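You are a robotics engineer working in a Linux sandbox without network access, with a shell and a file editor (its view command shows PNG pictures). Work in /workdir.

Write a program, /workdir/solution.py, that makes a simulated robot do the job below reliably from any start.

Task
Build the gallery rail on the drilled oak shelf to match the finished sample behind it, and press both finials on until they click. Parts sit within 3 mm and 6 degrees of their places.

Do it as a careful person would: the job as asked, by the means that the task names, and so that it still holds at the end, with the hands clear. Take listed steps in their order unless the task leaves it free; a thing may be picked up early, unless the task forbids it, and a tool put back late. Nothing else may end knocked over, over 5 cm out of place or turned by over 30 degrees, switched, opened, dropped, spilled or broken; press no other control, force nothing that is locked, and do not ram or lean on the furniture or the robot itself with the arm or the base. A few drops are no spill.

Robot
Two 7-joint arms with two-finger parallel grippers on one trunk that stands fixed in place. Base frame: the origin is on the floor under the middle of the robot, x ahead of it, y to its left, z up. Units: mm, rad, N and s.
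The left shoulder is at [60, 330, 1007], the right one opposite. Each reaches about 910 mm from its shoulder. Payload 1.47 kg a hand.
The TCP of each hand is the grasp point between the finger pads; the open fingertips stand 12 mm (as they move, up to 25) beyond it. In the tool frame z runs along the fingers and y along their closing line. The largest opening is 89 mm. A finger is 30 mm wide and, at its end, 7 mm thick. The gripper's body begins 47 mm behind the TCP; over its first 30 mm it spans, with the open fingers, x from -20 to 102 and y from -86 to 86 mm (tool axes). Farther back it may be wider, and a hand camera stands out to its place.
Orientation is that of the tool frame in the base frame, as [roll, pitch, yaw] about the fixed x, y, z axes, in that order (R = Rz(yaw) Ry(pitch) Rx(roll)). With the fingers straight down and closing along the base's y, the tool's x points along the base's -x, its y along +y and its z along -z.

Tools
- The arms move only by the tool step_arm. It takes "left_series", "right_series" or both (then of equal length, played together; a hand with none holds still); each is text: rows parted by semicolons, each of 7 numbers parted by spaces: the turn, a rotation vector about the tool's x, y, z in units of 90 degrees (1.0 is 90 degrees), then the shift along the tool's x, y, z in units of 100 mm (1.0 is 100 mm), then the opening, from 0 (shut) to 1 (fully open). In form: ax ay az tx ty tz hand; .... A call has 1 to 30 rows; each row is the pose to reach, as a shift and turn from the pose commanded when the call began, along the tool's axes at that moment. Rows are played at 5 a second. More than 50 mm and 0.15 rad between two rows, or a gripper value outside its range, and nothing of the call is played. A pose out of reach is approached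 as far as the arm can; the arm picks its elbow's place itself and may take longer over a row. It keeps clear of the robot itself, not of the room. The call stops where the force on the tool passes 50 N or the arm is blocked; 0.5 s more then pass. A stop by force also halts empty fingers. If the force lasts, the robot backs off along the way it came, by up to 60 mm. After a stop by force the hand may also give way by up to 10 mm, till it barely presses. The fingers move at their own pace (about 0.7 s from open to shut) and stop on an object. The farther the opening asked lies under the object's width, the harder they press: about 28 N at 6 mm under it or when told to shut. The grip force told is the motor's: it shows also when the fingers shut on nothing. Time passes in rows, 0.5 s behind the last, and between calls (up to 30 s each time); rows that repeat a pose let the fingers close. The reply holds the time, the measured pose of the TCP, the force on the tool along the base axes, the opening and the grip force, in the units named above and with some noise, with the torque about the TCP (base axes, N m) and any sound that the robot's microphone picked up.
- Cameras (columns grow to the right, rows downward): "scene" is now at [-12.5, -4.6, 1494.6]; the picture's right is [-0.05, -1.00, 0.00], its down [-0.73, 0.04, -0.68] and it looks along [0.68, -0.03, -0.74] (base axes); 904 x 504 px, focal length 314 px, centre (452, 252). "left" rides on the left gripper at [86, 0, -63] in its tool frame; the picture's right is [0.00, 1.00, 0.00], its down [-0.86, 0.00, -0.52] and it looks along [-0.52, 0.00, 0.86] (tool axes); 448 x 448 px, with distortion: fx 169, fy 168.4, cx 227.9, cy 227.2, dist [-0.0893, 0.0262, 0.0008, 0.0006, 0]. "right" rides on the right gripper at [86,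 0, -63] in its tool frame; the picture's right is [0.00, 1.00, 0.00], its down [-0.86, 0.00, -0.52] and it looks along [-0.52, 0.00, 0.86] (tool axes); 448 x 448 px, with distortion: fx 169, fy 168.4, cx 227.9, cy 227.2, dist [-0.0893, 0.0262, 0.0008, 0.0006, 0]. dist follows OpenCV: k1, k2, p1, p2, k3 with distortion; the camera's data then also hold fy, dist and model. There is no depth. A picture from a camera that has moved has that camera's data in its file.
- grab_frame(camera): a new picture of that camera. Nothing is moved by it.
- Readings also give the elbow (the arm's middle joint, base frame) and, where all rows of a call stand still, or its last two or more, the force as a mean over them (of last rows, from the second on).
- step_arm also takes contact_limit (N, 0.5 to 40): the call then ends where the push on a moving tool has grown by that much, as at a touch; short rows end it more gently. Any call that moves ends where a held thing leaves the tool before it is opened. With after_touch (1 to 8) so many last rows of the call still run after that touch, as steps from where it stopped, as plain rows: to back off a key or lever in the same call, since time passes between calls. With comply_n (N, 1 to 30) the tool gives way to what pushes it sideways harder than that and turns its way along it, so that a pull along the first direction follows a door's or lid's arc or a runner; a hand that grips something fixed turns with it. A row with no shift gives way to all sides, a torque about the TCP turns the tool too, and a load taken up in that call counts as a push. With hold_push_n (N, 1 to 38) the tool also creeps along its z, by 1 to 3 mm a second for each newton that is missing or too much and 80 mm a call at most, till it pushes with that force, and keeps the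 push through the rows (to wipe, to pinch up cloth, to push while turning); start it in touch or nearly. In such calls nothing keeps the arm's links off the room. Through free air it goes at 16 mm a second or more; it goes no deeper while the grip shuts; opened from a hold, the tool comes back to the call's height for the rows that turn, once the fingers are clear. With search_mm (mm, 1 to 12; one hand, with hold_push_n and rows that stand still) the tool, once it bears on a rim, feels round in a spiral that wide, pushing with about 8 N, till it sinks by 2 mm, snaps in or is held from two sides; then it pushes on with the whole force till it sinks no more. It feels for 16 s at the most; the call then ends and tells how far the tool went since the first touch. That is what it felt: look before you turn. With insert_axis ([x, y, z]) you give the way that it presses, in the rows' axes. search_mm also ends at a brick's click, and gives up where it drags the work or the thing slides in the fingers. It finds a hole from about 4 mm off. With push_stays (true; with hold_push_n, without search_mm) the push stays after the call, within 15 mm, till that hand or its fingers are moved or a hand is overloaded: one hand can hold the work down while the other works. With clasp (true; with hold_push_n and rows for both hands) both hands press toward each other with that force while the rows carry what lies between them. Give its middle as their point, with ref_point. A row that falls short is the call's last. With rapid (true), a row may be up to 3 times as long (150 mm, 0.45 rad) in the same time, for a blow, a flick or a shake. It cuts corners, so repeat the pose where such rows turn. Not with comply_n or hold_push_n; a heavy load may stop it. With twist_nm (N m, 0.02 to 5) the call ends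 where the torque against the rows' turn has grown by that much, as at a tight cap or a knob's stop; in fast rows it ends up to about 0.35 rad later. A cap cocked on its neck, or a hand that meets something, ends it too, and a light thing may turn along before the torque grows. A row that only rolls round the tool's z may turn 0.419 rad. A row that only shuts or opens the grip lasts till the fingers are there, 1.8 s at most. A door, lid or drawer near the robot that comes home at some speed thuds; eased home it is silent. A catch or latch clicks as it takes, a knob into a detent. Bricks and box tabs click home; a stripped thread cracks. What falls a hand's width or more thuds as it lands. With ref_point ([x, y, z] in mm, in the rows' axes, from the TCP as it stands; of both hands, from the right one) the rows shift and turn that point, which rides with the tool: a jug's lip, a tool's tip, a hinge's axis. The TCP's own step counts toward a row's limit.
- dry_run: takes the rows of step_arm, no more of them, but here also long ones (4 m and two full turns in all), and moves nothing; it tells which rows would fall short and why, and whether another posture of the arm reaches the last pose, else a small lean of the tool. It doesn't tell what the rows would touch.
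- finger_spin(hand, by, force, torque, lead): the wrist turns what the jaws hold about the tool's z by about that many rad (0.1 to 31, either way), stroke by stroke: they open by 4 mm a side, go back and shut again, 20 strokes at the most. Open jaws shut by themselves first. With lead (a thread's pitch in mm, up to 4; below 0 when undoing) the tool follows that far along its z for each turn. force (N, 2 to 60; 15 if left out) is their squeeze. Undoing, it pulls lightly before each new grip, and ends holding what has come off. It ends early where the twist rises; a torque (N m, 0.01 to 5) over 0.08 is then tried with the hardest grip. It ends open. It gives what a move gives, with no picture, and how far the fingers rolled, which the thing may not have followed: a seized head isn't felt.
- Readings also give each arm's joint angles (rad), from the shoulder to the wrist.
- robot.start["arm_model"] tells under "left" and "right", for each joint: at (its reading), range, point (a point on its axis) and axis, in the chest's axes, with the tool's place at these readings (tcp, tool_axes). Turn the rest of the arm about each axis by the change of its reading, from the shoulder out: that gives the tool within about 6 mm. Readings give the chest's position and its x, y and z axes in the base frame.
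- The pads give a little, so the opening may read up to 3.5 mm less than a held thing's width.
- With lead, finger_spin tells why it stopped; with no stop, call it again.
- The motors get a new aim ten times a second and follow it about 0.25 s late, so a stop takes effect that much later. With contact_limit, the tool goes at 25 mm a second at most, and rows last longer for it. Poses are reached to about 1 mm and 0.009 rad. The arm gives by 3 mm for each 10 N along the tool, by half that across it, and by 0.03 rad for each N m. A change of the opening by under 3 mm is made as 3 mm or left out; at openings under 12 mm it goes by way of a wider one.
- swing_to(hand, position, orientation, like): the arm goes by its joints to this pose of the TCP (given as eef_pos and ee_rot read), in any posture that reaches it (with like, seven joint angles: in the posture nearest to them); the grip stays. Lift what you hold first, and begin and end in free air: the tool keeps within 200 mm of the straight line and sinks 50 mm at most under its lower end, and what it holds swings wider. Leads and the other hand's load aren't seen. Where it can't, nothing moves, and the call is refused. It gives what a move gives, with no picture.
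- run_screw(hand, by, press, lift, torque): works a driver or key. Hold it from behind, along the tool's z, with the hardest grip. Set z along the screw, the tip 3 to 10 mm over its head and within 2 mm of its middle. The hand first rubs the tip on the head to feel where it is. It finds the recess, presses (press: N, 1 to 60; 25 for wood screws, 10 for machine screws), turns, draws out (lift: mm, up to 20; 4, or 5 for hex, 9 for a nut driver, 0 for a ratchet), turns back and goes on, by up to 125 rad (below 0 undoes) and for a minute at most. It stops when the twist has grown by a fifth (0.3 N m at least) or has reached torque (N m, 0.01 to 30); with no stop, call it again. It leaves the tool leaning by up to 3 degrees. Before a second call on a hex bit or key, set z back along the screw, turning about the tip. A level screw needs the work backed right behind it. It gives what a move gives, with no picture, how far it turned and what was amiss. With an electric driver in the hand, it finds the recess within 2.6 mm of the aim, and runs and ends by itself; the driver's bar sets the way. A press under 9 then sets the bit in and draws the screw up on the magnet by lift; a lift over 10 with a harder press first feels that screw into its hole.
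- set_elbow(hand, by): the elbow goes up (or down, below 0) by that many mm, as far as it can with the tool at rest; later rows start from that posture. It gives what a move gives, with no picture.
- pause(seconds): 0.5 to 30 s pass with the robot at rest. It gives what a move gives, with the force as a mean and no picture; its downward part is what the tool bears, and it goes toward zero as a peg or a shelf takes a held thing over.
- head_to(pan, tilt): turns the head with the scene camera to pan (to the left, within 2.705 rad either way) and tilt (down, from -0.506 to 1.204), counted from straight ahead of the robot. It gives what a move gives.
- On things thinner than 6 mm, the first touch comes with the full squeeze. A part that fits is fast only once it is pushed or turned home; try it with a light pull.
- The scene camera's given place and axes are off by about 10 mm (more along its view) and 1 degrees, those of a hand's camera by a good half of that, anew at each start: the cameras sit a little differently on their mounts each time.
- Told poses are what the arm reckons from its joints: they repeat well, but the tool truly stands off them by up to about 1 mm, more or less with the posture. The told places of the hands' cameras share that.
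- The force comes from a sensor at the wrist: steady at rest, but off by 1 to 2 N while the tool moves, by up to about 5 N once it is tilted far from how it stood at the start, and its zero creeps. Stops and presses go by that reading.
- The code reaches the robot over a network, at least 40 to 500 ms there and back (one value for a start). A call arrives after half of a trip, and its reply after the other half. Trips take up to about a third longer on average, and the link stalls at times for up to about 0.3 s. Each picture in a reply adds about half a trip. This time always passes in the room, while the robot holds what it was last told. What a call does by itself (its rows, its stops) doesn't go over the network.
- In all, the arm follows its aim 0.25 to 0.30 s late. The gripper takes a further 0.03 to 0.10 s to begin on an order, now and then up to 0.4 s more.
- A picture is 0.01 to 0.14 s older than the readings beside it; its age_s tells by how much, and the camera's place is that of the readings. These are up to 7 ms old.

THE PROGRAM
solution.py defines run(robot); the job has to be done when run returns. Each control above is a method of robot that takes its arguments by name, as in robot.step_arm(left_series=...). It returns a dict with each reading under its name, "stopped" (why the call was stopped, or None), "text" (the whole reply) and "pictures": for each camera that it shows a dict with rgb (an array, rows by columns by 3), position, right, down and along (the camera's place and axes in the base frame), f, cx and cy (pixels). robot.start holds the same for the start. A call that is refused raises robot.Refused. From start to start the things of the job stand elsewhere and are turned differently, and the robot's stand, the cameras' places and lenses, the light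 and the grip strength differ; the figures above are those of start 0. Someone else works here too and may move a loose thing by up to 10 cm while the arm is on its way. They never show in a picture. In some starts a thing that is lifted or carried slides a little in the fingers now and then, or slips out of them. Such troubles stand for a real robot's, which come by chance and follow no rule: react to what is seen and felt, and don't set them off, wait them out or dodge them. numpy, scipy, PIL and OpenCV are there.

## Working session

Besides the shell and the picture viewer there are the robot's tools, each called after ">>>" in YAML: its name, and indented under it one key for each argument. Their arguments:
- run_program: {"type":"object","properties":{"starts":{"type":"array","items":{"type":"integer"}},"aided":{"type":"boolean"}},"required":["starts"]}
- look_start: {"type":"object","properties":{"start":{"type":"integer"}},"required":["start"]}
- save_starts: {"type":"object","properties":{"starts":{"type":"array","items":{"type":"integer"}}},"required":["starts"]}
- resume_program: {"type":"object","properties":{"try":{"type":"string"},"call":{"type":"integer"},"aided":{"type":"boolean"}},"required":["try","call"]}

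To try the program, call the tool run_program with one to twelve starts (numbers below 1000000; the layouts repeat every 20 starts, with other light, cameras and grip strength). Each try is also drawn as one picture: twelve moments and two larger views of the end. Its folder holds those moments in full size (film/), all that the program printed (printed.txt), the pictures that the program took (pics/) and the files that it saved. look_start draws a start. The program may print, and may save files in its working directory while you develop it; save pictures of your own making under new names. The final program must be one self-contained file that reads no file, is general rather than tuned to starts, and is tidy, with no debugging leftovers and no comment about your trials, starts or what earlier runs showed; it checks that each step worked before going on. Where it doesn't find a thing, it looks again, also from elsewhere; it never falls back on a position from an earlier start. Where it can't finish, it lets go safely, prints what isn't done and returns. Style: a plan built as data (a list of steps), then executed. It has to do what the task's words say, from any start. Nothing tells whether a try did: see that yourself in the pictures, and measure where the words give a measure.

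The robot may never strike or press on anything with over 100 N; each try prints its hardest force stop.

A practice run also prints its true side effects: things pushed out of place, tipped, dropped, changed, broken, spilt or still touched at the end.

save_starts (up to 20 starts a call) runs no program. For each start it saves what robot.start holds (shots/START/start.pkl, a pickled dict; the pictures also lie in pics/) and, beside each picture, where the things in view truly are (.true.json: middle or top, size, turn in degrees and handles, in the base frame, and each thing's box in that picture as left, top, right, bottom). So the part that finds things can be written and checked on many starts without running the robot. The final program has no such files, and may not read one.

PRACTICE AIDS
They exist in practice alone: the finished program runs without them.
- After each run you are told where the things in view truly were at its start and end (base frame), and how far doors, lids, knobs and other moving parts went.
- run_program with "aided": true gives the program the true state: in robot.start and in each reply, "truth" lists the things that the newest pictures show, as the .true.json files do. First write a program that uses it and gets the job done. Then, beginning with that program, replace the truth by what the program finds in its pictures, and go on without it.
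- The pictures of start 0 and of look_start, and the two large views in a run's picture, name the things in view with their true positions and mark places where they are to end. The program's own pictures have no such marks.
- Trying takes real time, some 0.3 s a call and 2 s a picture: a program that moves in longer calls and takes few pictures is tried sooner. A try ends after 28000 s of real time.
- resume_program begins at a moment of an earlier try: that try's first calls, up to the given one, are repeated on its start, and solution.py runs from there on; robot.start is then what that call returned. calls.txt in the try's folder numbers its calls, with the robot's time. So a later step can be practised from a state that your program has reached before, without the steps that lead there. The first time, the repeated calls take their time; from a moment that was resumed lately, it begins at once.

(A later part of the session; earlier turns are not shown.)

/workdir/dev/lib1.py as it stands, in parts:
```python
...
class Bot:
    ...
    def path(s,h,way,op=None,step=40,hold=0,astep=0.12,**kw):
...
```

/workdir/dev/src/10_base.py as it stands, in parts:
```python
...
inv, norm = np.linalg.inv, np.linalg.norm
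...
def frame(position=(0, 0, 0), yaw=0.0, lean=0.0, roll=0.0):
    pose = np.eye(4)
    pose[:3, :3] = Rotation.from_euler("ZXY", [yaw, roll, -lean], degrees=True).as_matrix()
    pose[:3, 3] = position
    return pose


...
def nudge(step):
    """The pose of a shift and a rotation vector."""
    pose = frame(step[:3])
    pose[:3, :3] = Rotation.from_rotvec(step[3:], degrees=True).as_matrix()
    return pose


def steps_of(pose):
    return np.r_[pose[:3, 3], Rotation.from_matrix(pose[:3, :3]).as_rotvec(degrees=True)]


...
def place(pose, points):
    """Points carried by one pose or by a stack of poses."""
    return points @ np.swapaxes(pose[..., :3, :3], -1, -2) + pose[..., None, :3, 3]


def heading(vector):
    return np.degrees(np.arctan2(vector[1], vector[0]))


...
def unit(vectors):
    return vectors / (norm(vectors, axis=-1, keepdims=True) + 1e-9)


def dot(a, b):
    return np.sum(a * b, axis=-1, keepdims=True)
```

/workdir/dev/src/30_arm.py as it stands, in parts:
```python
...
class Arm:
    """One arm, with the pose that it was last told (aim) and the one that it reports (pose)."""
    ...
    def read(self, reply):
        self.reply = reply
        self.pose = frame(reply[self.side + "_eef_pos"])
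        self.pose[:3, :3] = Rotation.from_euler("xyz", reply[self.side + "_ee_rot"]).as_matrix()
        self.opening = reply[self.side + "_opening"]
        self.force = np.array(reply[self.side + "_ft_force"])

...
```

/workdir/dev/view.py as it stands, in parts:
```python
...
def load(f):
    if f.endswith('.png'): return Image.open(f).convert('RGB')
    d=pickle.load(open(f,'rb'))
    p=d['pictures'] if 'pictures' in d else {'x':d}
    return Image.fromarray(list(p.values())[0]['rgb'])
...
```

View /workdir/dev/v.png

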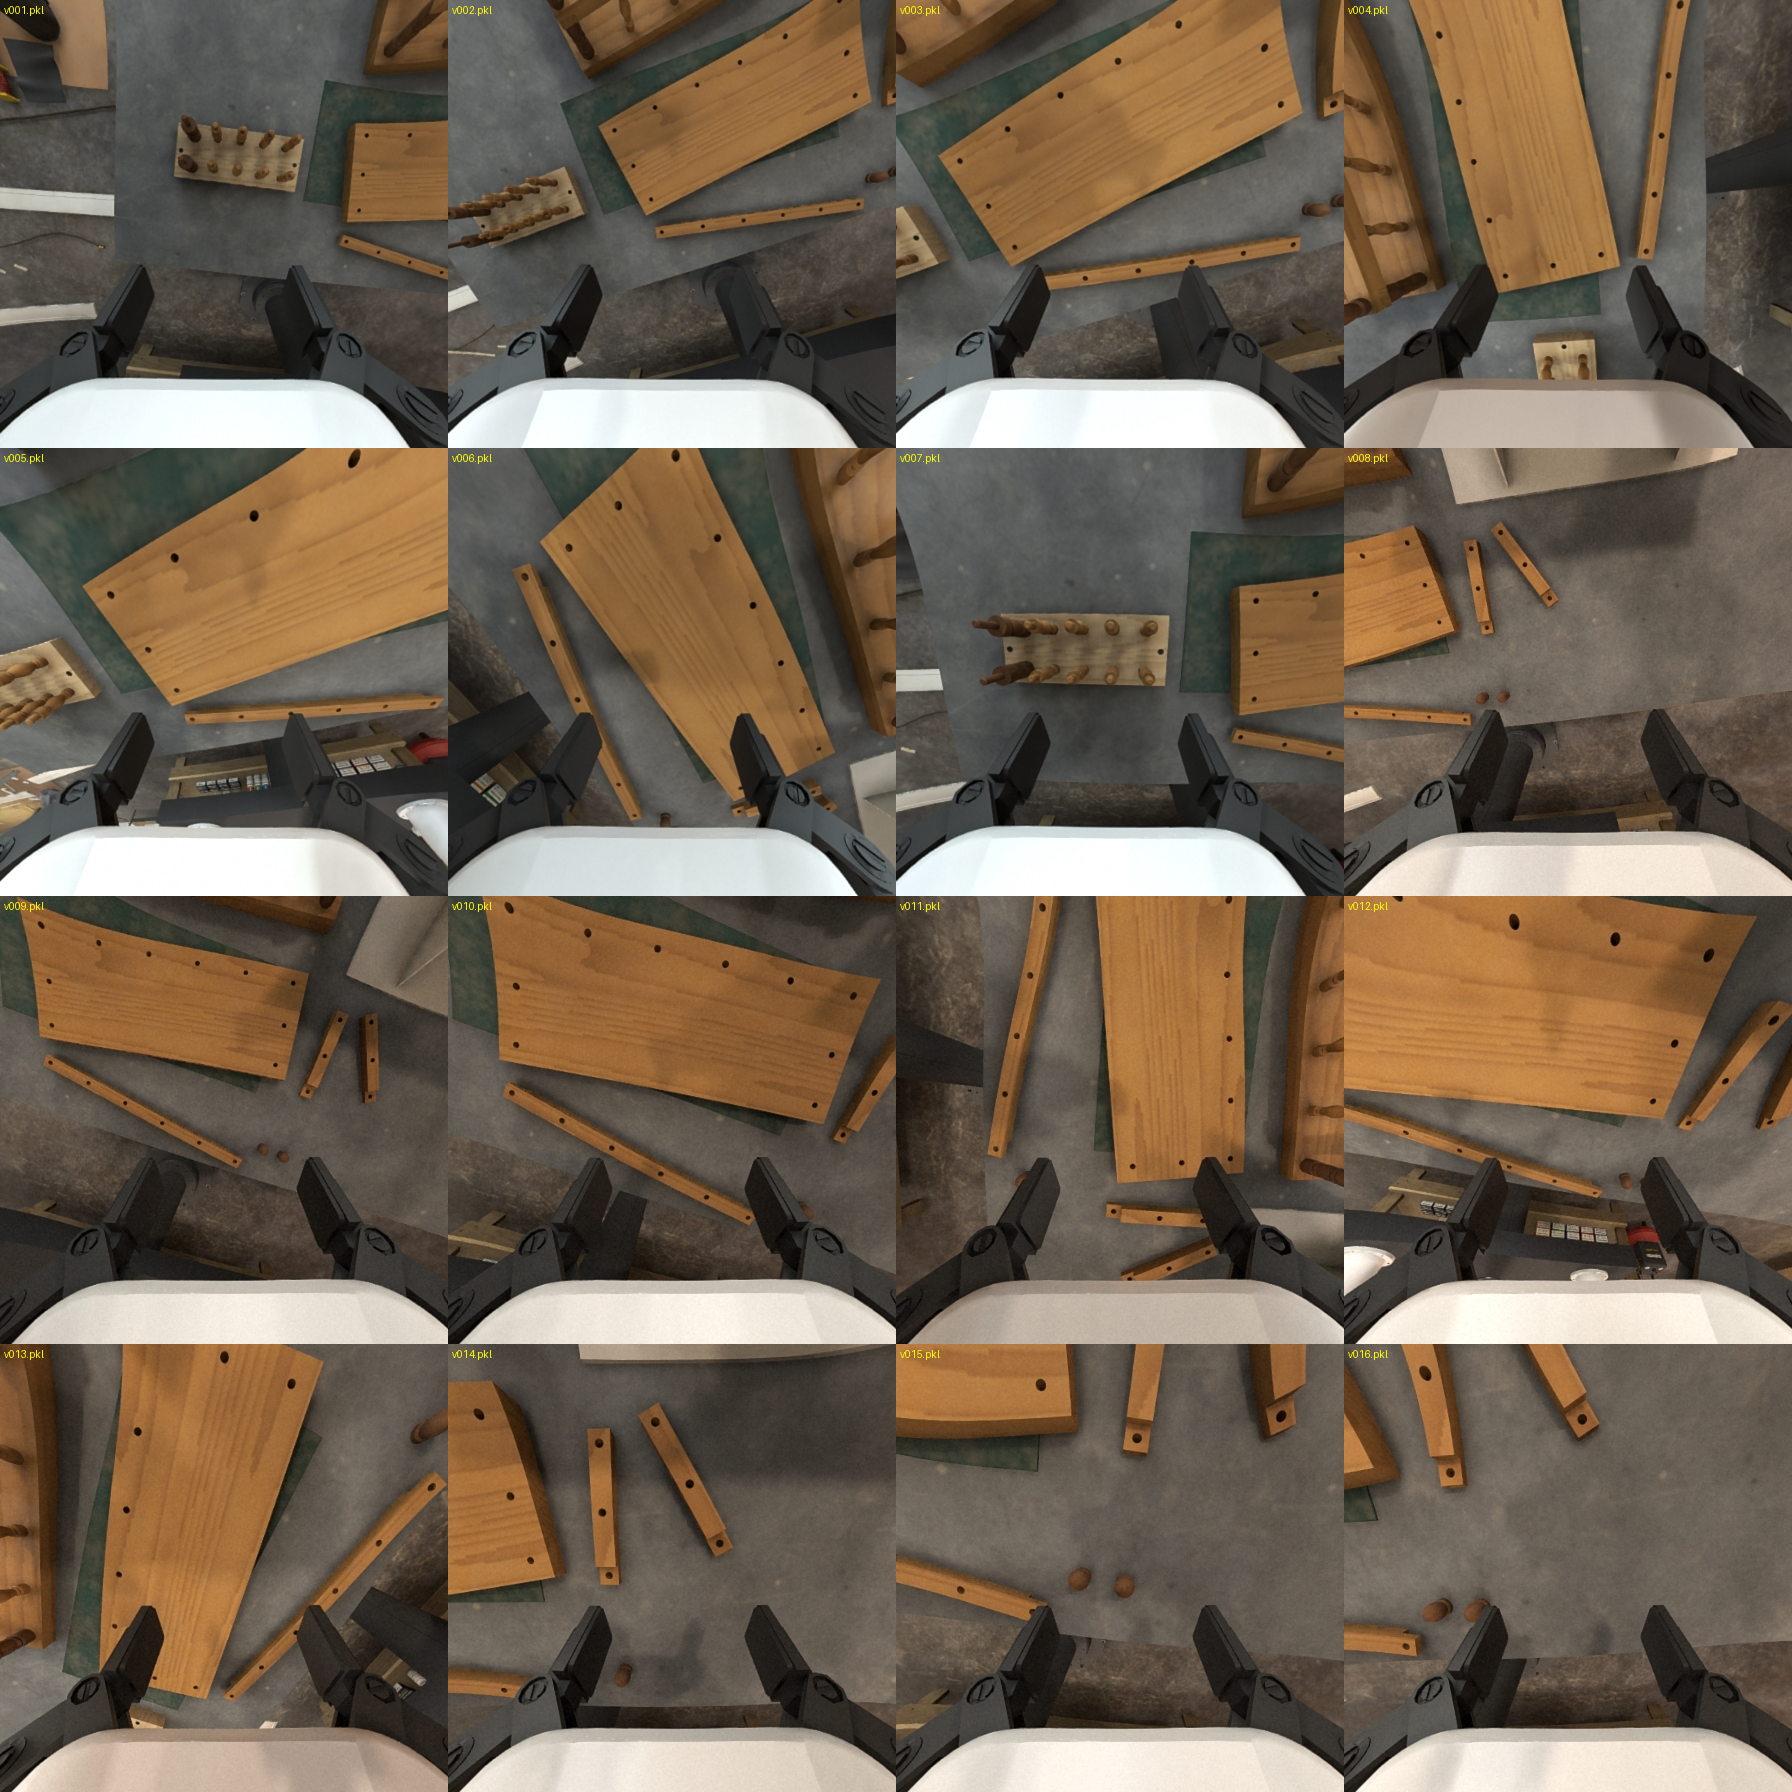

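```bash
cd /workdir/dev/src && cat > 20_parts.py <<'E'
# ---------------------------------------------------------------- the parts

RING = np.stack([np.cos(np.arange(24) * np.pi / 12), np.sin(np.arange(24) * np.pi / 12)], axis=1)


def corners(box):
    return np.array(list(itertools.product(*np.transpose(box))), float)


def along_loop(loop, spacing):
    """Points along a closed line, and its direction at each."""
    points, tangents = [], []
    for a, b in zip(loop, np.roll(loop, -1, axis=0)):
        count = max(1, round(norm(b - a) / spacing))
        points += [a + (b - a) * (i + 0.5) / count for i in range(count)]
        tangents += [unit(b - a)] * count
    return np.array(points), np.array(tangents)


def crosses(eye, points, boxes, margin=0.0, reach=np.inf):
    """Which lines of sight from the eye through the points meet a box; reach 1 ends them at the points."""
    grown = boxes + [[-margin], [margin]]
    times = (grown[:, :, None] - eye) / (points - eye + 1e-9)
    enter, leave = times.min(axis=1).max(axis=-1), times.max(axis=1).min(axis=-1)
    return ((enter < leave) & (leave > 0) & (enter < reach)).any(axis=0)


class Turned:
    """A part from the lathe, as convex pieces of (height, radius); height 0 is the face that it stands on."""
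    round = True

    def __init__(self, name, width, pieces):
        self.name, self.width = name, width
        self.pieces = [np.array([(*(r * spoke), h) for h, r in piece for spoke in RING]) for piece in pieces]
        self.boxes = np.array([[piece.min(axis=0), piece.max(axis=0)] for piece in self.pieces])
        self.corners = np.vstack([piece[::6] for piece in self.pieces])
        self.foot, self.top = self.corners[:, 2].min(), self.corners[:, 2].max()
        self.radius = self.corners[:, 0].max()
        self.skin = np.vstack([piece[::3] for piece in self.pieces])

    def outline(self, eye):
        """Points of the outline seen from the eye, the outline's direction there, and which are hole rims."""
        ahead = unit([0, 0, self.top / 2] - eye)
        right = unit(np.cross(ahead, [0.3, 0.5, 0.1]))
        axes = np.stack([right, np.cross(right, ahead)], axis=1)

        def flat(points):
            return np.float32(100 * (points - eye) @ axes / dot(points - eye, ahead))

        loops = [piece[cv2.convexHull(flat(piece), returnPoints=False)[:, 0]] for piece in self.pieces]
        points, tangents = [], []
        for loop in loops:
            own, directions = along_loop(loop, 1.2)
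            others = [flat(other) for other in loops if other is not loop]
            free = [all(cv2.pointPolygonTest(other, tuple(spot.tolist()), True) < -0.3 for other in others)
                    for spot in flat(own)]
            points.append(own[free])
            tangents.append(directions[free])
        points = np.vstack(points)
        return points, np.vstack(tangents), np.zeros(len(points), bool)


class Plank:
    """A flat part, as boxes; holes are the middles of their upper rims."""
    round = False

    def __init__(self, name, boxes, holes=(), bore=3.3):
        self.name, self.boxes, self.holes = name, np.array(boxes, float), np.array(holes, float)
        self.corners = np.vstack([corners(box) for box in self.boxes])
        self.foot, self.top = self.corners[:, 2].min(), self.corners[:, 2].max()
        self.width = np.ptp(self.corners[:, 1])
        rims = [along_loop(corners(box)[[1, 5, 7, 3]], 4.0) for box in self.boxes]
        self.skin = np.vstack([points for points, _ in rims])
        rims += [along_loop(hole + np.c_[bore * RING[::-1], np.zeros(24)], 1.0) for hole in self.holes]
        self.points, self.tangents = (np.vstack(part) for part in zip(*rims))

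    def outline(self, eye):
        """As for a turned part, but only the upper edges, which stay sharp in any light."""
        in_hole = np.arange(len(self.points)) >= len(self.skin)
        beside = self.points + np.cross(self.tangents, [0, 0, 0.6])
        keep = ~np.where(in_hole, crosses(eye, self.points, self.boxes, -0.2, 1.0), crosses(eye, beside, self.boxes))
        return self.points[keep], self.tangents[keep], in_hole[keep]


PEG_BODY, RAIL_HEIGHT, SHELF_HEIGHT, RACK_HEIGHT = 46.0, 14.0, 21.0, 18.0
TENON = [(-10, 2.3), (-9, 3.1), (0, 3.1)]
SPINDLE_HALF = [TENON, [(0, 6.5), (7, 6.5)], [(7, 5.5), (10, 5.5)]]
SPINDLE = Turned("spindle", 13.0, SPINDLE_HALF + [[(PEG_BODY - h, r) for h, r in piece] for piece in SPINDLE_HALF]
                 + [[(11, 4.6), (15, 5.8), (20, 7.25), (23, 7.5), (26, 7.25), (31, 5.8), (35, 4.6)]])
POST = Turned("post", 20.0, [TENON, [(0, 10), (PEG_BODY, 10)], [(PEG_BODY, 3.1), (58, 3.1), (69, 3.1), (70, 2.3)]])
FINIAL = Turned("finial", 19.0, [[(0, 9), (4, 9)], [(6, 7.5), (9, 9), (13, 9.5), (17, 8.7), (21, 6.3), (24, 2.5)]])
SHORT_RAIL = Plank("short rail", [[(-72, -10, 0), (-51.6, 10, 7)], [(-51.6, -10, 0), (72, 10, 14)]],
                   [(-62, 0, 7), (0, 0, 14), (60, 0, 14)], 3.6)
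LONG_RAIL = Plank("long rail", [[(-190, -10, 0), (190, 10, 14)]],
                  [(x, 0, 14) for x in (-180, -108, -36, 36, 108, 180)], 3.6)
SHELF = Plank("shelf", [[(-80, -200, -19), (80, 200, 0)]],
              [(-62, y, 0) for y in (-180, -108, -36, 36, 108, 180)]
              + [(x, y, 0) for x in (0, 60) for y in (-180, 180)])
RACK = Plank("rack", [[(-42, -100, -RACK_HEIGHT), (42, 100, 0)]],
             [(x, y, 0) for x in (-24, 24) for y in (-72, -36, 0, 36, 72)])


class Thing:
    """A part and where it is: local is its pose on the thing or in the hand that carries it, if any."""

    def __init__(self, kind, local, carrier=None):
        self.kind, self.local, self.carrier = kind, local, carrier

    @property
    def pose(self):
        return self.carrier.pose @ self.local if self.carrier else self.local

    def put(self, pose, carrier):
        self.local, self.carrier = inv(carrier.pose) @ pose if carrier else pose, carrier

    @property
    def middle(self):
        return place(self.pose, np.array([[0, 0, (self.kind.foot + self.kind.top) / 2]]))[0]


def fingertip(gap):
    """How far the fingertips stand beyond the TCP."""
    return np.sqrt(55 ** 2 - (gap / 2 - 9) ** 2) - 29.9


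def hand_boxes(gap):
    """The fingers, then the rest of the hand, as boxes in the tool frame."""
    half, tip = gap / 2, fingertip(gap)
    finger = np.array([[(-15, half, tip - 12), (15, half + 7, tip)], [(-15, half, tip - 42), (15, half + 15, tip - 12)],
                       [(-15, half + 2, tip - 55), (15, half + 30, tip - 42)],
                       [(-15, half + 2, -50), (15, max(58, half + 42), tip - 55)]])
    other = np.sort(finger * [1, -1, 1], axis=1)
    body = [[(-28, -56, -100), (34, 56, -47)], [(-45, -58, -290), (45, 58, -100)],
            [(-61, -22, -130), (-28, 22, -84)], [(74, -17, -106), (117, 17, -68)]]
    return np.vstack([finger, other, body])


E
cat > 40_vision.py <<'E'
# ---------------------------------------------------------------- seeing

class View:
    """A picture from a hand's camera, balanced so that the table is grey and wood is red minus blue."""

    def __init__(self, arm, picture):
        self.arm, self.tool, self.lens = arm, arm.pose, picture
        self.hand = hand_boxes(arm.opening)[:9]
        rgb = cv2.GaussianBlur(np.float32(picture["rgb"]), (0, 0), 0.7)
        pixels = rgb[::4, ::4].reshape(-1, 3)
        bright = pixels.max(axis=1)
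        grey = pixels[(np.ptp(pixels, axis=1) < 0.25 * bright) & (bright > 30) & (bright < 200)]
        self.rgb = rgb * np.float32(80 / np.median(grey[:, 1]) / np.median(grey / grey[:, 1:2], axis=0))
        self.wood = self.rgb[..., 0] - self.rgb[..., 2]

    @property
    def camera(self):
        return self.tool @ self.arm.mount

    def project(self, points):
        """Pixels of points that are given in the camera's frame."""
        x, y = np.moveaxis(np.clip(points[..., :2] / np.maximum(points[..., 2:], 1e-3), -2.5, 2.5), -1, 0)
        k1, k2, p1, p2, k3 = self.lens["dist"]
        r2 = x * x + y * y
        radial = 1 + r2 * (k1 + r2 * (k2 + r2 * k3))
        column = self.lens["f"] * (x * radial + 2 * p1 * x * y + p2 * (r2 + 2 * x * x)) + self.lens["cx"]
        row = self.lens["fy"] * (y * radial + 2 * p2 * x * y + p1 * (r2 + 2 * y * y)) + self.lens["cy"]
        return np.stack([column, row], axis=-1)

    def pixels(self, points):
        return self.project(place(inv(self.camera), points))

    def shows(self, points, margin=2.0):
        """Which points lie in the picture and clear of the hand."""
        pixels = self.pixels(points)
        inside = ((pixels > 4) & (pixels < np.array(self.wood.shape[::-1]) - 5)).all(axis=-1)
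        return inside & ~crosses(self.arm.mount[:3, 3], place(inv(self.tool), points), self.hand, margin)


def sample(image, pixels):
    return cv2.remap(image, np.float32(pixels), None, cv2.INTER_CUBIC, borderMode=cv2.BORDER_REPLICATE)


Marks = namedtuple("Marks", "view points pixels normals offsets clear")


def find_edges(view, thing, pose, others, span):
    """Looks across the expected outline, span pixels to either side, for where the wood ends."""
    eye = view.camera[:3, 3]
    local, tangents, in_hole = thing.kind.outline(place(inv(pose), eye[None])[0])
    points = place(pose, local)
    keep = view.shows(points)
    for other in others:
        back = inv(other.pose)
        keep &= ~crosses(place(back, eye[None])[0], place(back, points), other.kind.boxes, 2.0,
                         np.where(in_hole, 0.97, np.inf))
    if keep.sum() < 4:
        return None
    pixels = view.pixels(points[keep])
    normals = unit(view.pixels(place(pose, (local + 0.3 * tangents)[keep])) - pixels) @ [[0, 1], [-1, 0]]
    steps = np.arange(-span - 2, span + 2.1, 0.5)
    profiles = sample(view.wood, pixels[:, None] + steps[:, None] * normals[:, None])
    drops, steps = profiles[:, :-4] - profiles[:, 4:], steps[2:-2]
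    best = 2 + np.argmax((drops * (1 - 0.4 * (steps / span) ** 2))[:, 2:-2], axis=1)
    around = best[:, None] + np.arange(-2, 3)
    peak = np.take_along_axis(drops, around, axis=1)
    slope, curve = peak @ [-2, -1, 0, 1, 2] / 10, peak @ [-2, 1, 2, 1, -2] / 7
    shift = slope / np.maximum(curve, 1e-3)
    clear = (peak[:, 2] > 7) & (abs(shift) < 1.2)
    return Marks(view, local[keep], pixels, normals, steps[best] + 0.5 * np.clip(shift, -1, 1), clear)


def fit(thing, views, others, spread, pivot=None, spans=(8, 4, 2, 2), mount_spread=None):
    """The pose at which a thing's outline meets the edges in the views, and the share of the outline that does.

    spread tells how far it may shift and turn about the pivot; with mount_spread the camera's seat is fitted too.
    """
    pivot = frame(thing.middle) if pivot is None else pivot
    arm, start, seat = views[0].arm, inv(pivot) @ thing.pose, views[0].arm.mount
    guess, share = np.zeros(7 if mount_spread is None else 13), 0.0

    def apply(values):
        if mount_spread is not None:
            arm.mount = seat @ nudge(values[7:] * mount_spread)
        return pivot @ nudge(values[1:7] * spread) @ start

    def misses(values):
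        pose, swell = apply(values), 0.3 * values[0]
        return np.concatenate([
            (dot(m.view.pixels(place(pose, m.points)) - m.pixels, m.normals)[:, 0] + swell - m.offsets)
            for m in marks])

    for span in spans:
        marks = [find_edges(view, thing, apply(guess), others, span) for view in views]
        marks = [m for m in marks if m]
        if not marks:
            break
        clear, tolerance = np.concatenate([m.clear for m in marks]), span / 4

        def residuals(values):
            error = misses(values)[clear] / tolerance
            return np.r_[np.sign(error) * np.sqrt(np.log1p(error ** 2)), values]

        guess = least_squares(residuals, guess, diff_step=None, max_nfev=15, xtol=1e-4, ftol=1e-4).x
        share = np.sum(clear * np.exp(-misses(guess) ** 2 / 2)) / max(len(clear), 25)
    return apply(guess), share


E
cd /workdir; cat > dev/off.py <<'E'
import sys,glob,pickle,time
sys.path.insert(0,'/workdir/dev')
src=''.join(open(f).read() for f in sorted(glob.glob('/workdir/dev/src/*.py')))
exec(compile(src,'core','exec'))
from PIL import Image, ImageDraw
np.set_printoptions(precision=2,suppress=True,linewidth=170)
class FakeRobot:
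    def __init__(s,start): s.start=start
S0=pickle.load(open('/workdir/shots/0/start.pkl','rb'))
class Run:
    def __init__(s,d):
        s.d=d; s.arms={}; s.raw={}
        for f in sorted(glob.glob(d+'/v*.pkl')):
            r=pickle.load(open(f,'rb')); n=int(f[-7:-4]); s.raw[n]=r
            side=list(r['pictures'])[0]
            if side!='scene' and side not in s.arms:
                st=dict(r['state']); st['pictures']=r['pictures']; st['arm_model']=S0['arm_model']
                s.arms[side]=Arm(FakeRobot(st),side)
    def side(s,n): return list(s.raw[n]['pictures'])[0]
    def view(s,n):
        r=s.raw[n]; a=s.arms[s.side(n)]; a.read(r['state']); return View(a,r['pictures'][a.side])
    def truth(s,n=0):
        T=s.raw[n]['truth']; return T['things'] if isinstance(T,dict) else T
def draw(view,things,others=(),scale=2,crop=None,span=2):
    im=Image.fromarray(np.clip(view.rgb*1.4,0,255).astype(np.uint8))
    l,t=0,0
    if crop is not None:
        l,t=int(crop[0]),int(crop[1]); im=im.crop(tuple(int(c) for c in crop))
    im=im.resize((im.width*scale,im.height*scale),Image.BICUBIC); D=ImageDraw.Draw(im)
    for th in things:
        m=find_edges(view,th,th.pose,[o for o in others if o is not th],span)
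        if m is None: continue
        for p,n,o,c in zip(m.pixels,m.normals,m.offsets,m.clear):
            q=(p-[l,t]+0.5)*scale; D.ellipse([q[0]-.8,q[1]-.8,q[0]+.8,q[1]+.8],fill=(0,255,255) if c else (255,0,0))
            if c and scale>3:
                q=(p+n*o-[l,t]+0.5)*scale; D.point([q[0],q[1]],fill=(255,255,0))
    return im
def sheet(ims,cols,out='/workdir/dev/v.png'):
    w=max(i.width for i in ims); h=max(i.height for i in ims)
    W=Image.new('RGB',(w*min(cols,len(ims)),h*((len(ims)+cols-1)//cols)))
    for i,im in enumerate(ims): W.paste(im,((i%cols)*w,(i//cols)*h))
    W.save(out)
E
cat > dev/o1.py <<'E'
from off import *
for d in sorted(glob.glob('runs/010_*')):
    r=Run(d); t=r.truth()[0]
    for ns in ([2,3,4,5,6],[9,10,11,12,13]):
        if '101' in d and ns[0]==2: continue
        V=[r.view(n) for n in ns]; a=V[0].arm; m0=a.mount
        sh=Thing(SHELF,frame((*t['centre'][:2],761),t['yaw']+90))
        t0=time.time()
        pose,share=fit(sh,V,[],np.array([10,10,10,.2,.2,5]),spans=(14,8,4,2,2),mount_spread=np.array([4,4,4,1,1,1]))
        sh.local=pose
        print(d[-3:],a.side,steps_of(pose),'share %.2f'%share,'mount',steps_of(inv(m0)@a.mount),'%.1fs'%(time.time()-t0))
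        for v in V:
            m=find_edges(v,sh,pose,[],2); p2,s2=fit(sh,[v],[],np.array([3,3,.7,.1,.1,1]),spans=(3,2))
            print('     n',len(m.clear),'rms %.2f mean %.2f'%(m.offsets[m.clear].std(),m.offsets[m.clear].mean()),steps_of(p2)-steps_of(pose),'%.2f'%s2)
E
python dev/o1.py
```

```text
100 left [745.2   -8.91 762.06   0.07  -0.18  -0.28] share 0.92 mount [-0.42 -7.19 13.84 -0.41 -0.24  0.09] 0.2s
     n 339 rms 0.24 mean 0.19 [ 0.22  0.12  0.12  0.06 -0.01  0.04] 0.98
     n 455 rms 0.23 mean 0.43 [ 0.15  0.02 -0.05  0.    0.06  0.02] 0.93
     n 300 rms 0.31 mean 0.39 [-0.2   0.11 -0.37 -0.01  0.02 -0.05] 0.95
     n 303 rms 0.26 mean 0.38 [ 0.12  0.36 -0.06 -0.04  0.11 -0.  ] 0.95
     n 402 rms 0.41 mean 0.33 [-0.11 -0.51  0.16  0.02  0.03 -0.02] 0.92
100 right [744.84 -11.02 760.46  -0.02  -0.02  -0.19] share 0.97 mount [ -5.68   4.25 -25.5   -0.05   0.06  -0.08] 0.2s
     n 423 rms 0.15 mean 0.19 [-0.04 -0.16 -0.05 -0.01  0.   -0.05] 0.99
     n 520 rms 0.17 mean 0.39 [ 0.03 -0.2  -0.09  0.11  0.    0.03] 0.98
     n 344 rms 0.24 mean 0.31 [ 0.1   0.28 -0.46  0.13  0.17  0.06] 0.98
     n 367 rms 0.21 mean 0.25 [ 0.03 -0.24  0.21  0.01 -0.06 -0.02] 0.99
     n 399 rms 0.22 mean 0.34 [ 0.07  0.38  0.06 -0.15  0.05  0.  ] 0.98
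101 right [744.49  89.65 760.31  -0.17   0.1   -0.13] share 0.96 mount [  2.03   5.89 -12.24   0.46   0.06   0.76] 0.2s
     n 242 rms 0.19 mean 0.14 [ 0.07  0.2   0.14  0.07  0.   -0.02] 0.99
     n 508 rms 0.31 mean 0.22 [ 0.03 -0.57 -0.37  0.08 -0.08 -0.01] 0.98
     n 333 rms 0.28 mean 0.35 [-0.06  0.3   0.21  0.19 -0.    0.06] 0.99
     n 353 rms 0.19 mean 0.25 [-0.04 -0.    0.36  0.1  -0.07  0.03] 0.99
     n 258 rms 0.18 mean 0.28 [ 0.16 -0.08 -0.14  0.04 -0.05  0.02] 0.98
103 left [ 727.79   -3.75  761.7     0.     -0.   -171.9 ] share 0.97 mount [ 7.31 -0.61 -1.16 -0.1   0.24  0.02] 0.2s
     n 473 rms 0.13 mean 0.22 [ 0.01 -0.09 -0.05 -0.03 -0.02 -0.04] 0.99
     n 459 rms 0.18 mean 0.17 [-0.01  0.24 -0.12 -0.16 -0.08 -0.02] 0.99
     n 354 rms 0.31 mean 0.37 [ 0.03 -0.21  0.42  0.05 -0.16 -0.07] 0.97
     n 310 rms 0.19 mean 0.09 [ 0.05  0.09  0.23 -0.02 -0.2   0.05] 0.99
     n 422 rms 0.18 mean 0.23 [ 0.09 -0.03  0.07 -0.05  0.06  0.04] 0.99
103 right [ 729.14   -2.69  760.67    0.1    -0.17 -171.46] share 0.96 mount [-3.38  1.81  5.71 -0.81  0.17  0.26] 0.2s
     n 419 rms 0.25 mean 0.24 [ 0.25  0.38 -0.33 -0.01 -0.05  0.04] 0.97
     n 499 rms 0.20 mean 0.22 [-0.    0.15  0.01  0.   -0.03  0.02] 0.98
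     n 332 rms 0.20 mean 0.32 [ 0.06 -0.22 -0.23  0.04  0.07 -0.01] 0.98
     n 269 rms 0.26 mean 0.17 [-0.16 -0.26  0.04  0.08 -0.05  0.06] 0.98
     n 352 rms 0.26 mean 0.15 [ 0.04 -0.03  0.06 -0.14  0.1  -0.07] 0.98
118 left [743.18 -61.57 760.75   0.07   0.04  -0.38] share 0.90 mount [ 4.8   0.56 -6.77  0.62 -0.46 -0.13] 0.2s
     n 336 rms 0.26 mean 0.12 [-0.27  0.18  0.69  0.09 -0.16  0.  ] 0.98
     n 504 rms 0.26 mean 0.34 [ 0.06 -0.16 -0.42 -0.01 -0.15 -0.01] 0.93
     n 333 rms 0.45 mean 0.48 [ 0.19  0.05  1.27 -0.23 -0.1   0.02] 0.96
     n 347 rms 0.23 mean 0.33 [-0.02  0.    0.4  -0.09  0.03 -0.02] 0.97
     n 361 rms 0.35 mean 0.33 [ 0.39  0.28 -0.69  0.09  0.04  0.13] 0.91
118 right [746.11 -59.77 758.58   0.02   0.03  -0.63] share 0.97 mount [ 1.34  1.   -0.8  -0.56 -0.13  1.07] 0.2s
     n 423 rms 0.17 mean 0.25 [ 0.08  0.15  0.13 -0.03  0.06  0.06] 0.99
     n 486 rms 0.18 mean 0.25 [ 0.03 -0.06  0.17 -0.01  0.1  -0.03] 0.99
     n 329 rms 0.22 mean 0.21 [-0.08  0.02 -0.33 -0.16  0.02 -0.01] 0.99
     n 342 rms 0.26 mean 0.16 [-0.17  0.1  -0.22 -0.24 -0.05  0.08] 0.99
     n 408 rms 0.25 mean 0.09 [-0.   -0.04 -0.19  0.08  0.05 -0.02] 0.98
```

```bash
cd /workdir; cat > dev/o2.py <<'E'
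from off import *
for i in range(20):
    S=pickle.load(open(f'shots/{i}/start.pkl','rb'))
    print(i,*[np.r_[m[:3,3],Rotation.from_matrix(m[:3,:3]).as_euler('xyz',degrees=True)] for m in (Arm(FakeRobot(S),s).mount for s in('left','right'))],S['pictures']['left']['f'],S['pictures']['right']['f'])
for d in sorted(glob.glob('runs/010_*')):
    r=Run(d); t=r.truth()[0]
    for ns in ([2,3,4,5,6],[9,10,11,12,13]):
        if '101' in d and ns[0]==2: continue
        V=[r.view(n) for n in ns]; a=V[0].arm; m0=a.mount
        sh=Thing(SHELF,frame((*t['centre'][:2],761),t['yaw']+90))
        pose,share=fit(sh,V,[],np.array([10,10,10,.2,.2,5]),spans=(14,8,4,2,2),mount_spread=np.array([8,8,15,1,1,1]))
        print(d[-3:],*[np.r_[m[:3,3],Rotation.from_matrix(m[:3,:3]).as_euler('xyz',degrees=True)] for m in (m0,a.mount)],V[0].lens['f'],V[0].lens['cx'],V[0].lens['dist'])
E
python dev/o2.py
```

```text
0 [ 85.2    0.18 -63.8  -31.1   -0.01  89.98] [ 87.2    0.7  -63.7  -31.11   0.01  89.93] 169.0 169.0
1 [ 86.9    0.8  -63.5  -31.18   0.05  90.  ] [ 86.4   -0.92 -64.1  -31.16   0.03  90.  ] 169.0 169.0
2 [ 85.3    0.61 -63.9  -31.16  -0.08  90.04] [ 87.57   0.35 -63.87 -31.04  -0.14  89.95] 169.0 169.0
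3 [ 86.7    1.2  -64.2  -31.16   0.02  89.98] [ 86.7   -1.43 -64.   -31.14  -0.01  90.  ] 169.0 169.0
4 [ 87.23  -0.6  -63.63 -31.06  -0.04  90.12] [ 84.94  -0.37 -64.04 -31.     0.04  90.06] 169.0 169.0
5 [ 86.97   0.55 -63.77 -31.16   0.02  89.97] [ 86.03  -0.92 -63.53 -31.19  -0.04  90.05] 169.0 169.0
6 [ 85.4    1.01 -64.   -31.13  -0.04  90.03] [ 87.67  -0.07 -63.98 -31.12  -0.05  90.01] 169.0 169.0
7 [ 85.2   -0.09 -64.   -31.2    0.08  90.01] [ 87.4    1.   -63.6  -31.21   0.01  90.06] 169.0 169.0
8 [ 86.1   -1.21 -63.8  -31.13  -0.06  90.02] [ 85.1    1.1  -63.96 -31.14  -0.04  90.01] 169.0 169.0
9 [ 85.7    0.79 -64.   -31.12  -0.11  89.95] [ 87.3   -0.63 -63.8  -31.14  -0.03  89.96] 169.0 169.0
10 [ 84.6   -0.36 -64.1  -31.16   0.04  90.03] [ 86.97   1.27 -64.07 -31.17  -0.01  90.05] 169.0 169.0
11 [ 85.2    0.5  -63.6  -31.03  -0.03  89.95] [ 87.1    0.62 -64.   -31.01   0.03  89.95] 169.0 169.0
12 [ 86.8    1.17 -64.1  -31.21   0.1   90.04] [ 86.2   -1.08 -63.9  -31.18   0.13  90.  ] 169.0 169.0
13 [ 85.4    1.6  -63.9  -31.13  -0.15  89.93] [ 87.8   -0.79 -64.2  -31.14  -0.08  89.97] 169.0 169.0
14 [ 85.3    0.49 -64.   -31.16  -0.04  89.97] [ 87.4    0.67 -63.9  -31.15  -0.06  89.92] 169.0 169.0
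15 [ 86.6    1.52 -63.7  -31.25  -0.11  90.07] [ 86.77  -1.02 -64.07 -31.2   -0.07  90.07] 169.0 169.0
16 [ 86.1    1.09 -63.   -31.13  -0.02  90.  ] [ 86.37  -1.13 -64.17 -31.1   -0.01  89.99] 169.0 169.0
17 [ 86.9    0.97 -63.5  -31.19  -0.09  89.99] [ 86.37  -1.29 -63.97 -31.16   0.01  89.98] 169.0 169.0
18 [ 86.63   1.1  -63.73 -31.22   0.05  90.11] [ 86.57  -1.11 -64.07 -31.14   0.03  90.15] 169.0 169.0
19 [ 84.77  -0.63 -63.67 -31.09  -0.03  90.05] [ 87.1    1.52 -64.21 -31.15  -0.    90.11] 169.0 169.0
100 [ 85.5    0.39 -64.26 -31.12  -0.07  90.08] [ 84.49  -0.06 -48.67 -31.54  -0.23  90.28] 169.0 227.9 [-0.09  0.03  0.    0.    0.  ]
100 [ 80.95  -0.09 -52.46 -31.17  -0.14  90.07] [ 90.48  -5.72 -76.61 -31.2   -0.12  89.95] 169.0 227.9 [-0.09  0.03  0.    0.    0.  ]
101 [ 86.9   -1.34 -63.85 -31.13  -0.04  89.99] [ 88.19   0.7  -77.39 -30.67   0.4   90.6 ] 169.0 227.9 [-0.09  0.03  0.    0.    0.  ]
103 [ 85.69  -1.26 -64.25 -31.19   0.07  90.02] [ 86.81   6.06 -64.93 -31.29   0.29  89.91] 169.0 227.9 [-0.09  0.03  0.    0.    0.  ]
103 [ 86.78   1.75 -63.95 -31.16   0.02  89.99] [ 82.28  -1.63 -59.99 -31.97   0.3   90.12] 169.0 227.9 [-0.09  0.03  0.    0.    0.  ]
118 [ 85.26   0.52 -64.55 -31.16   0.08  89.84] [ 88.3    5.32 -70.66 -30.54  -0.38  89.96] 169.0 227.9 [-0.09  0.03  0.    0.    0.  ]
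118 [ 87.75   0.01 -63.74 -31.15   0.22  89.93] [ 87.31   1.35 -64.95 -31.7    0.67  90.91] 169.0 227.9 [-0.09  0.03  0.    0.    0.  ]
```

```bash
cd /workdir/dev/src && cat >> 40_vision.py <<'E'
RESTING = np.array([10, 10, 0.7, 0.1, 0.1, 10])
AREA, CELL = np.array([[496, -640], [900, 640]]), 2.0


def best_fit(kind, poses, views, others, spread=RESTING, **options):
    """Of several guesses at a thing's pose, the one that fits best."""
    fits = [fit(Thing(kind, pose), views, others, spread, **options) for pose in poses]
    return max(fits, key=lambda found: found[1])


def plan_view(views, height):
    """The work area from straight above, as colours; each spot comes from the views that look down on it most."""
    x, y = np.meshgrid(*(np.arange(low, high, CELL) for low, high in AREA.T), indexing="ij")
    points = np.stack([x, y, np.full_like(x, height)], axis=-1).reshape(-1, 3)
    total, weights = 0.0, 1e-12
    for view in views:
        steep = -unit(points - view.camera[:3, 3])[:, 2:]
        weight = (view.shows(points, 4.0)[:, None] * steep ** 24).reshape(*x.shape, 1)
        total = total + weight * sample(view.rgb, view.pixels(points).reshape(*x.shape, 2))
        weights = weights + weight
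    return np.float32(total / weights)


def woodiness(rgb):
    return np.clip(((rgb[..., 0] - rgb[..., 2]) / (rgb[..., 0] + rgb[..., 2] + 10) - 0.06) / 0.08, 0, 1)


def blank(chart, thing, margin):
    """Wipes a thing off a chart of the work area."""
    cells = (place(thing.pose, thing.kind.corners)[:, :2] - AREA[0]) / CELL
    hull = cv2.convexHull(np.int32(np.round(cells[:, ::-1])))
    cv2.fillConvexPoly(chart, hull, 0)
    cv2.polylines(chart, [hull], True, 0, int(2 * margin / CELL) + 1)


def match(chart, length, width):
    """Where on the chart a patch of this size stands out best: score, middle and direction."""
    size = int((np.hypot(length, width) / 2 + 14) / CELL)
    x, y = np.meshgrid(*[np.arange(-size, size + 1) * CELL] * 2, indexing="ij")
    found = []
    for yaw in np.arange(0, 180, 3 if length > 100 else 15):
        turned = (x + 1j * y) * np.exp(-1j * np.radians(yaw))
        outside = np.maximum(abs(turned.real) - length / 2, abs(turned.imag) - width / 2)
        inner, ring = (outside < -2) & (outside > -30), (outside > 3) & (outside < 11)
        scores = cv2.filter2D(chart, -1, np.float32(inner / inner.sum() - ring / ring.sum()),
                              borderType=cv2.BORDER_CONSTANT)
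        cell = np.unravel_index(np.argmax(scores), scores.shape)
        found.append((scores[cell], AREA[0] + CELL * np.array(cell), yaw))
    return max(found, key=lambda entry: entry[0])


E
cd /workdir; cat > dev/o3.py <<'E'
from off import *
ims=[]
for d in sorted(glob.glob('runs/010_*')):
    if '101' in d: continue
    r=Run(d); T=r.truth(); t0=time.time()
    print(d,[(t['name'][:5],t['centre'],t['yaw'],t['tilt']) for t in T if 'spin' not in t['name'] and 'post' not in t['name']])
    S=[]
    for ns in ([1,2,3,4,5,6],[8,9,10,11,12,13]):
        V=[r.view(n) for n in ns]; a=V[0].arm
        sc,c,yaw=match(woodiness(plan_view(V[:2],761)),160,400)
        pose,share=best_fit(SHELF,[frame((*c,761),yaw+k) for k in (0,180)],V[1:2],[],np.array([20,20,20,1,1,5]),spans=(16,8,4,2))
        print(sc,c,yaw,steps_of(pose),share)
        sh=Thing(SHELF,pose); 
        sh.local=frame((*pose[:2,3],761),heading(pose[:,0]))
        pose,share=fit(sh,V[1:],[],np.array([10,10,10,.2,.2,5]),spans=(16,8,4,2,2),mount_spread=np.array([8,8,15,1,1,1]))
        sh.local=pose; S+=V[:2]; print(steps_of(pose),share)
    rgb=plan_view(S,754); ch=woodiness(rgb); ims+= [Image.fromarray(np.uint8(np.clip(rgb*1.4,0,255))[::-1,::-1]),Image.fromarray(np.uint8(ch*255)[::-1,::-1])]
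    blank(ch,sh,8); things=[sh]
    for kind,l,w,z in ((RACK,84,200,758),(LONG_RAIL,380,20,740),(SHORT_RAIL,144,20,740),(SHORT_RAIL,144,20,740),(FINIAL,19,19,740),(FINIAL,19,19,740),(FINIAL,19,19,740)):
        sc,c,yaw=match(ch,l,w)
        fits=[fit(Thing(kind,frame((*c,z),yaw+k)),S,things,RESTING) for k in (0,180)]
        th=Thing(kind,max(fits,key=lambda f:f[1])[0]); things.append(th); blank(ch,th,8)
        print('  ',kind.name,'%.2f'%sc,c,yaw,steps_of(th.pose),np.array([f[1] for f in fits]))
    print(time.time()-t0)
sheet([i.resize((i.width*3//2,i.height*3//2)) for i in ims],2)
E
python dev/o3.py
```

```text
runs/010_start100 [('drill', [745.0, -10.0, 751.0], -90.0, 0), ('short', [755.0, -305.0, 747.0], -81.0, 0), ('short', [716.0, -395.0, 747.0], -108.0, 0), ('long ', [561.0, -3.0, 747.0], -90.0, 0), ('dark ', [597.0, -241.0, 752.0], -67.0, 0), ('dark ', [640.0, -312.0, 752.0], -112.0, 0)]
0.5871793 [740.   0.] 0 [742.88  -9.09 778.58  -0.19  -0.5   -0.1 ] 0.983221360356717
[745.21  -8.92 762.03   0.08  -0.18  -0.28] 0.9202855433107449
0.8448558 [736. -38.] 0 [746.26 -16.66 734.76   0.02  -0.05  -0.32] 0.9930419939746488
[744.82 -11.   760.57  -0.02  -0.03  -0.17] 0.9680938265243659
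   rack 0.87 [700. 334.] 0 [700.78 336.7  759.29  -0.01   0.03  -0.8 ] [0.19 0.19]
   long rail 0.80 [562.  -2.] 90 [561.06  -2.23 738.67  -0.08  -0.05 -90.51] [0.88 0.88]
   short rail 0.99 [ 714. -396.] 162 [ 715.39 -395.46  739.02   -0.      0.03  -18.13] [0.72 0.96]
   short rail 0.98 [ 752. -308.] 9 [ 754.44 -306.3   739.12    0.01   -0.03    8.65] [0.97 0.61]
   finial 1.00 [ 640. -314.] 0 [ 640.1  -312.59  740.61    0.      0.01  178.13] [0.93 0.93]
   finial 1.00 [ 598. -240.] 0 [ 596.97 -240.56  740.19   -0.     -0.      2.97] [0.91 0.91]
   finial 0.71 [ 892. -158.] 0 [ 905.25 -160.91  741.22    0.      0.01 -177.92] [0.28 0.28]
4.299246788024902
runs/010_start103 [('drill', [729.0, -3.0, 751.0], 99.0, 0), ('short', [739.0, -263.0, 747.0], -91.0, 0), ('short', [763.0, -344.0, 747.0], -60.0, 0), ('long ', [551.0, -8.0, 747.0], -100.0, 0), ('dark ', [556.0, -226.0, 752.0], -85.0, 0), ('dark ', [554.0, -267.0, 752.0], -83.0, 0)]
0.89678556 [730.   6.] 9 [ 730.2     4.26  760.47    0.23    0.25 -171.96] 0.9932304774391109
[ 727.79   -3.75  761.7     0.01   -0.   -171.9 ] 0.9710843480848981
0.62249625 [736.  10.] 9 [ 736.02   -1.93  767.77    1.15    0.39 -171.2 ] 0.9778872937792339
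[ 729.14   -2.69  760.66    0.09   -0.17 -171.46] 0.9584309216634788
   rack 0.88 [700. 382.] 0 [701.23 383.87 759.08   0.01   0.02  -0.49] [0.17 0.17]
   long rail 0.81 [552.  -8.] 81 [550.78  -8.01 738.97   0.03  -0.08  79.83] [0.7 0.7]
   short rail 0.99 [ 762. -344.] 30 [ 763.86 -343.78  739.38    0.      0.01   29.69] [0.96 0.64]
   short rail 0.67 [ 738. -264.] 0 [ 740.43 -262.9   738.53   -0.     -0.08   -1.07] [0.94 0.52]
   finial 1.00 [ 556. -226.] 0 [ 556.15 -225.73  738.98    0.01   -0.   -176.15] [0.68 0.68]
   finial 0.99 [ 556. -266.] 60 [ 554.71 -266.38  739.86   -0.     -0.01   62.53] [0.99 0.99]
   finial 0.81 [890. -78.] 0 [890.01 -78.03 740.    -0.     0.   180.  ] [0.02 0.02]
4.013511419296265
runs/010_start118 [('drill', [745.0, -60.0, 751.0], -90.0, 0), ('short', [717.0, -336.0, 747.0], -69.0, 0), ('short', [770.0, -422.0, 747.0], -96.0, 0), ('long ', [589.0, -18.0, 747.0], -91.0, 0), ('dark ', [538.0, -353.0, 749.0], -4.0, 88), ('dark ', [609.0, -376.0, 749.0], 28.0, 88)]
0.8642155 [736. -50.] 0 [739.8  -58.   754.23  -0.08   0.47  -0.4 ] 0.9826902683932456
[743.16 -61.58 760.78   0.07   0.04  -0.39] 0.9016973543589202
0.8684339 [746. -58.] 0 [747.64 -54.83 758.99   0.25  -0.38   0.51] 0.9932561904780022
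[746.1  -59.77 758.6    0.02   0.03  -0.63] 0.9736510460907852
   rack 0.91 [700. 282.] 0 [ 699.76  283.72  757.91    0.01   -0.03 -179.95] [0.15 0.15]
   long rail 0.87 [590. -18.] 90 [589.05 -17.86 739.94   0.01  -0.01  89.2 ] [0.46 0.46]
   short rail 0.99 [ 716. -338.] 21 [ 718.86 -335.63  736.22    0.02   -0.01   20.69] [0.83 0.6 ]
   short rail 0.98 [ 768. -424.] 174 [ 770.22 -422.82  737.02    0.01    0.02   -6.9 ] [0.62 0.87]
   finial 1.00 [ 612. -376.] 0 [ 611.16 -376.48  738.58    0.     -0.    179.65] [0.49 0.49]
   finial 0.99 [ 544. -354.] 0 [ 541.72 -352.83  740.02    0.01   -0.01    1.51] [0.78 0.78]
   finial 0.88 [884. 628.] 0 [883.23 640.93 740.07  -0.    -0.     0.02] [0.38 0.38]
4.067759275436401
```

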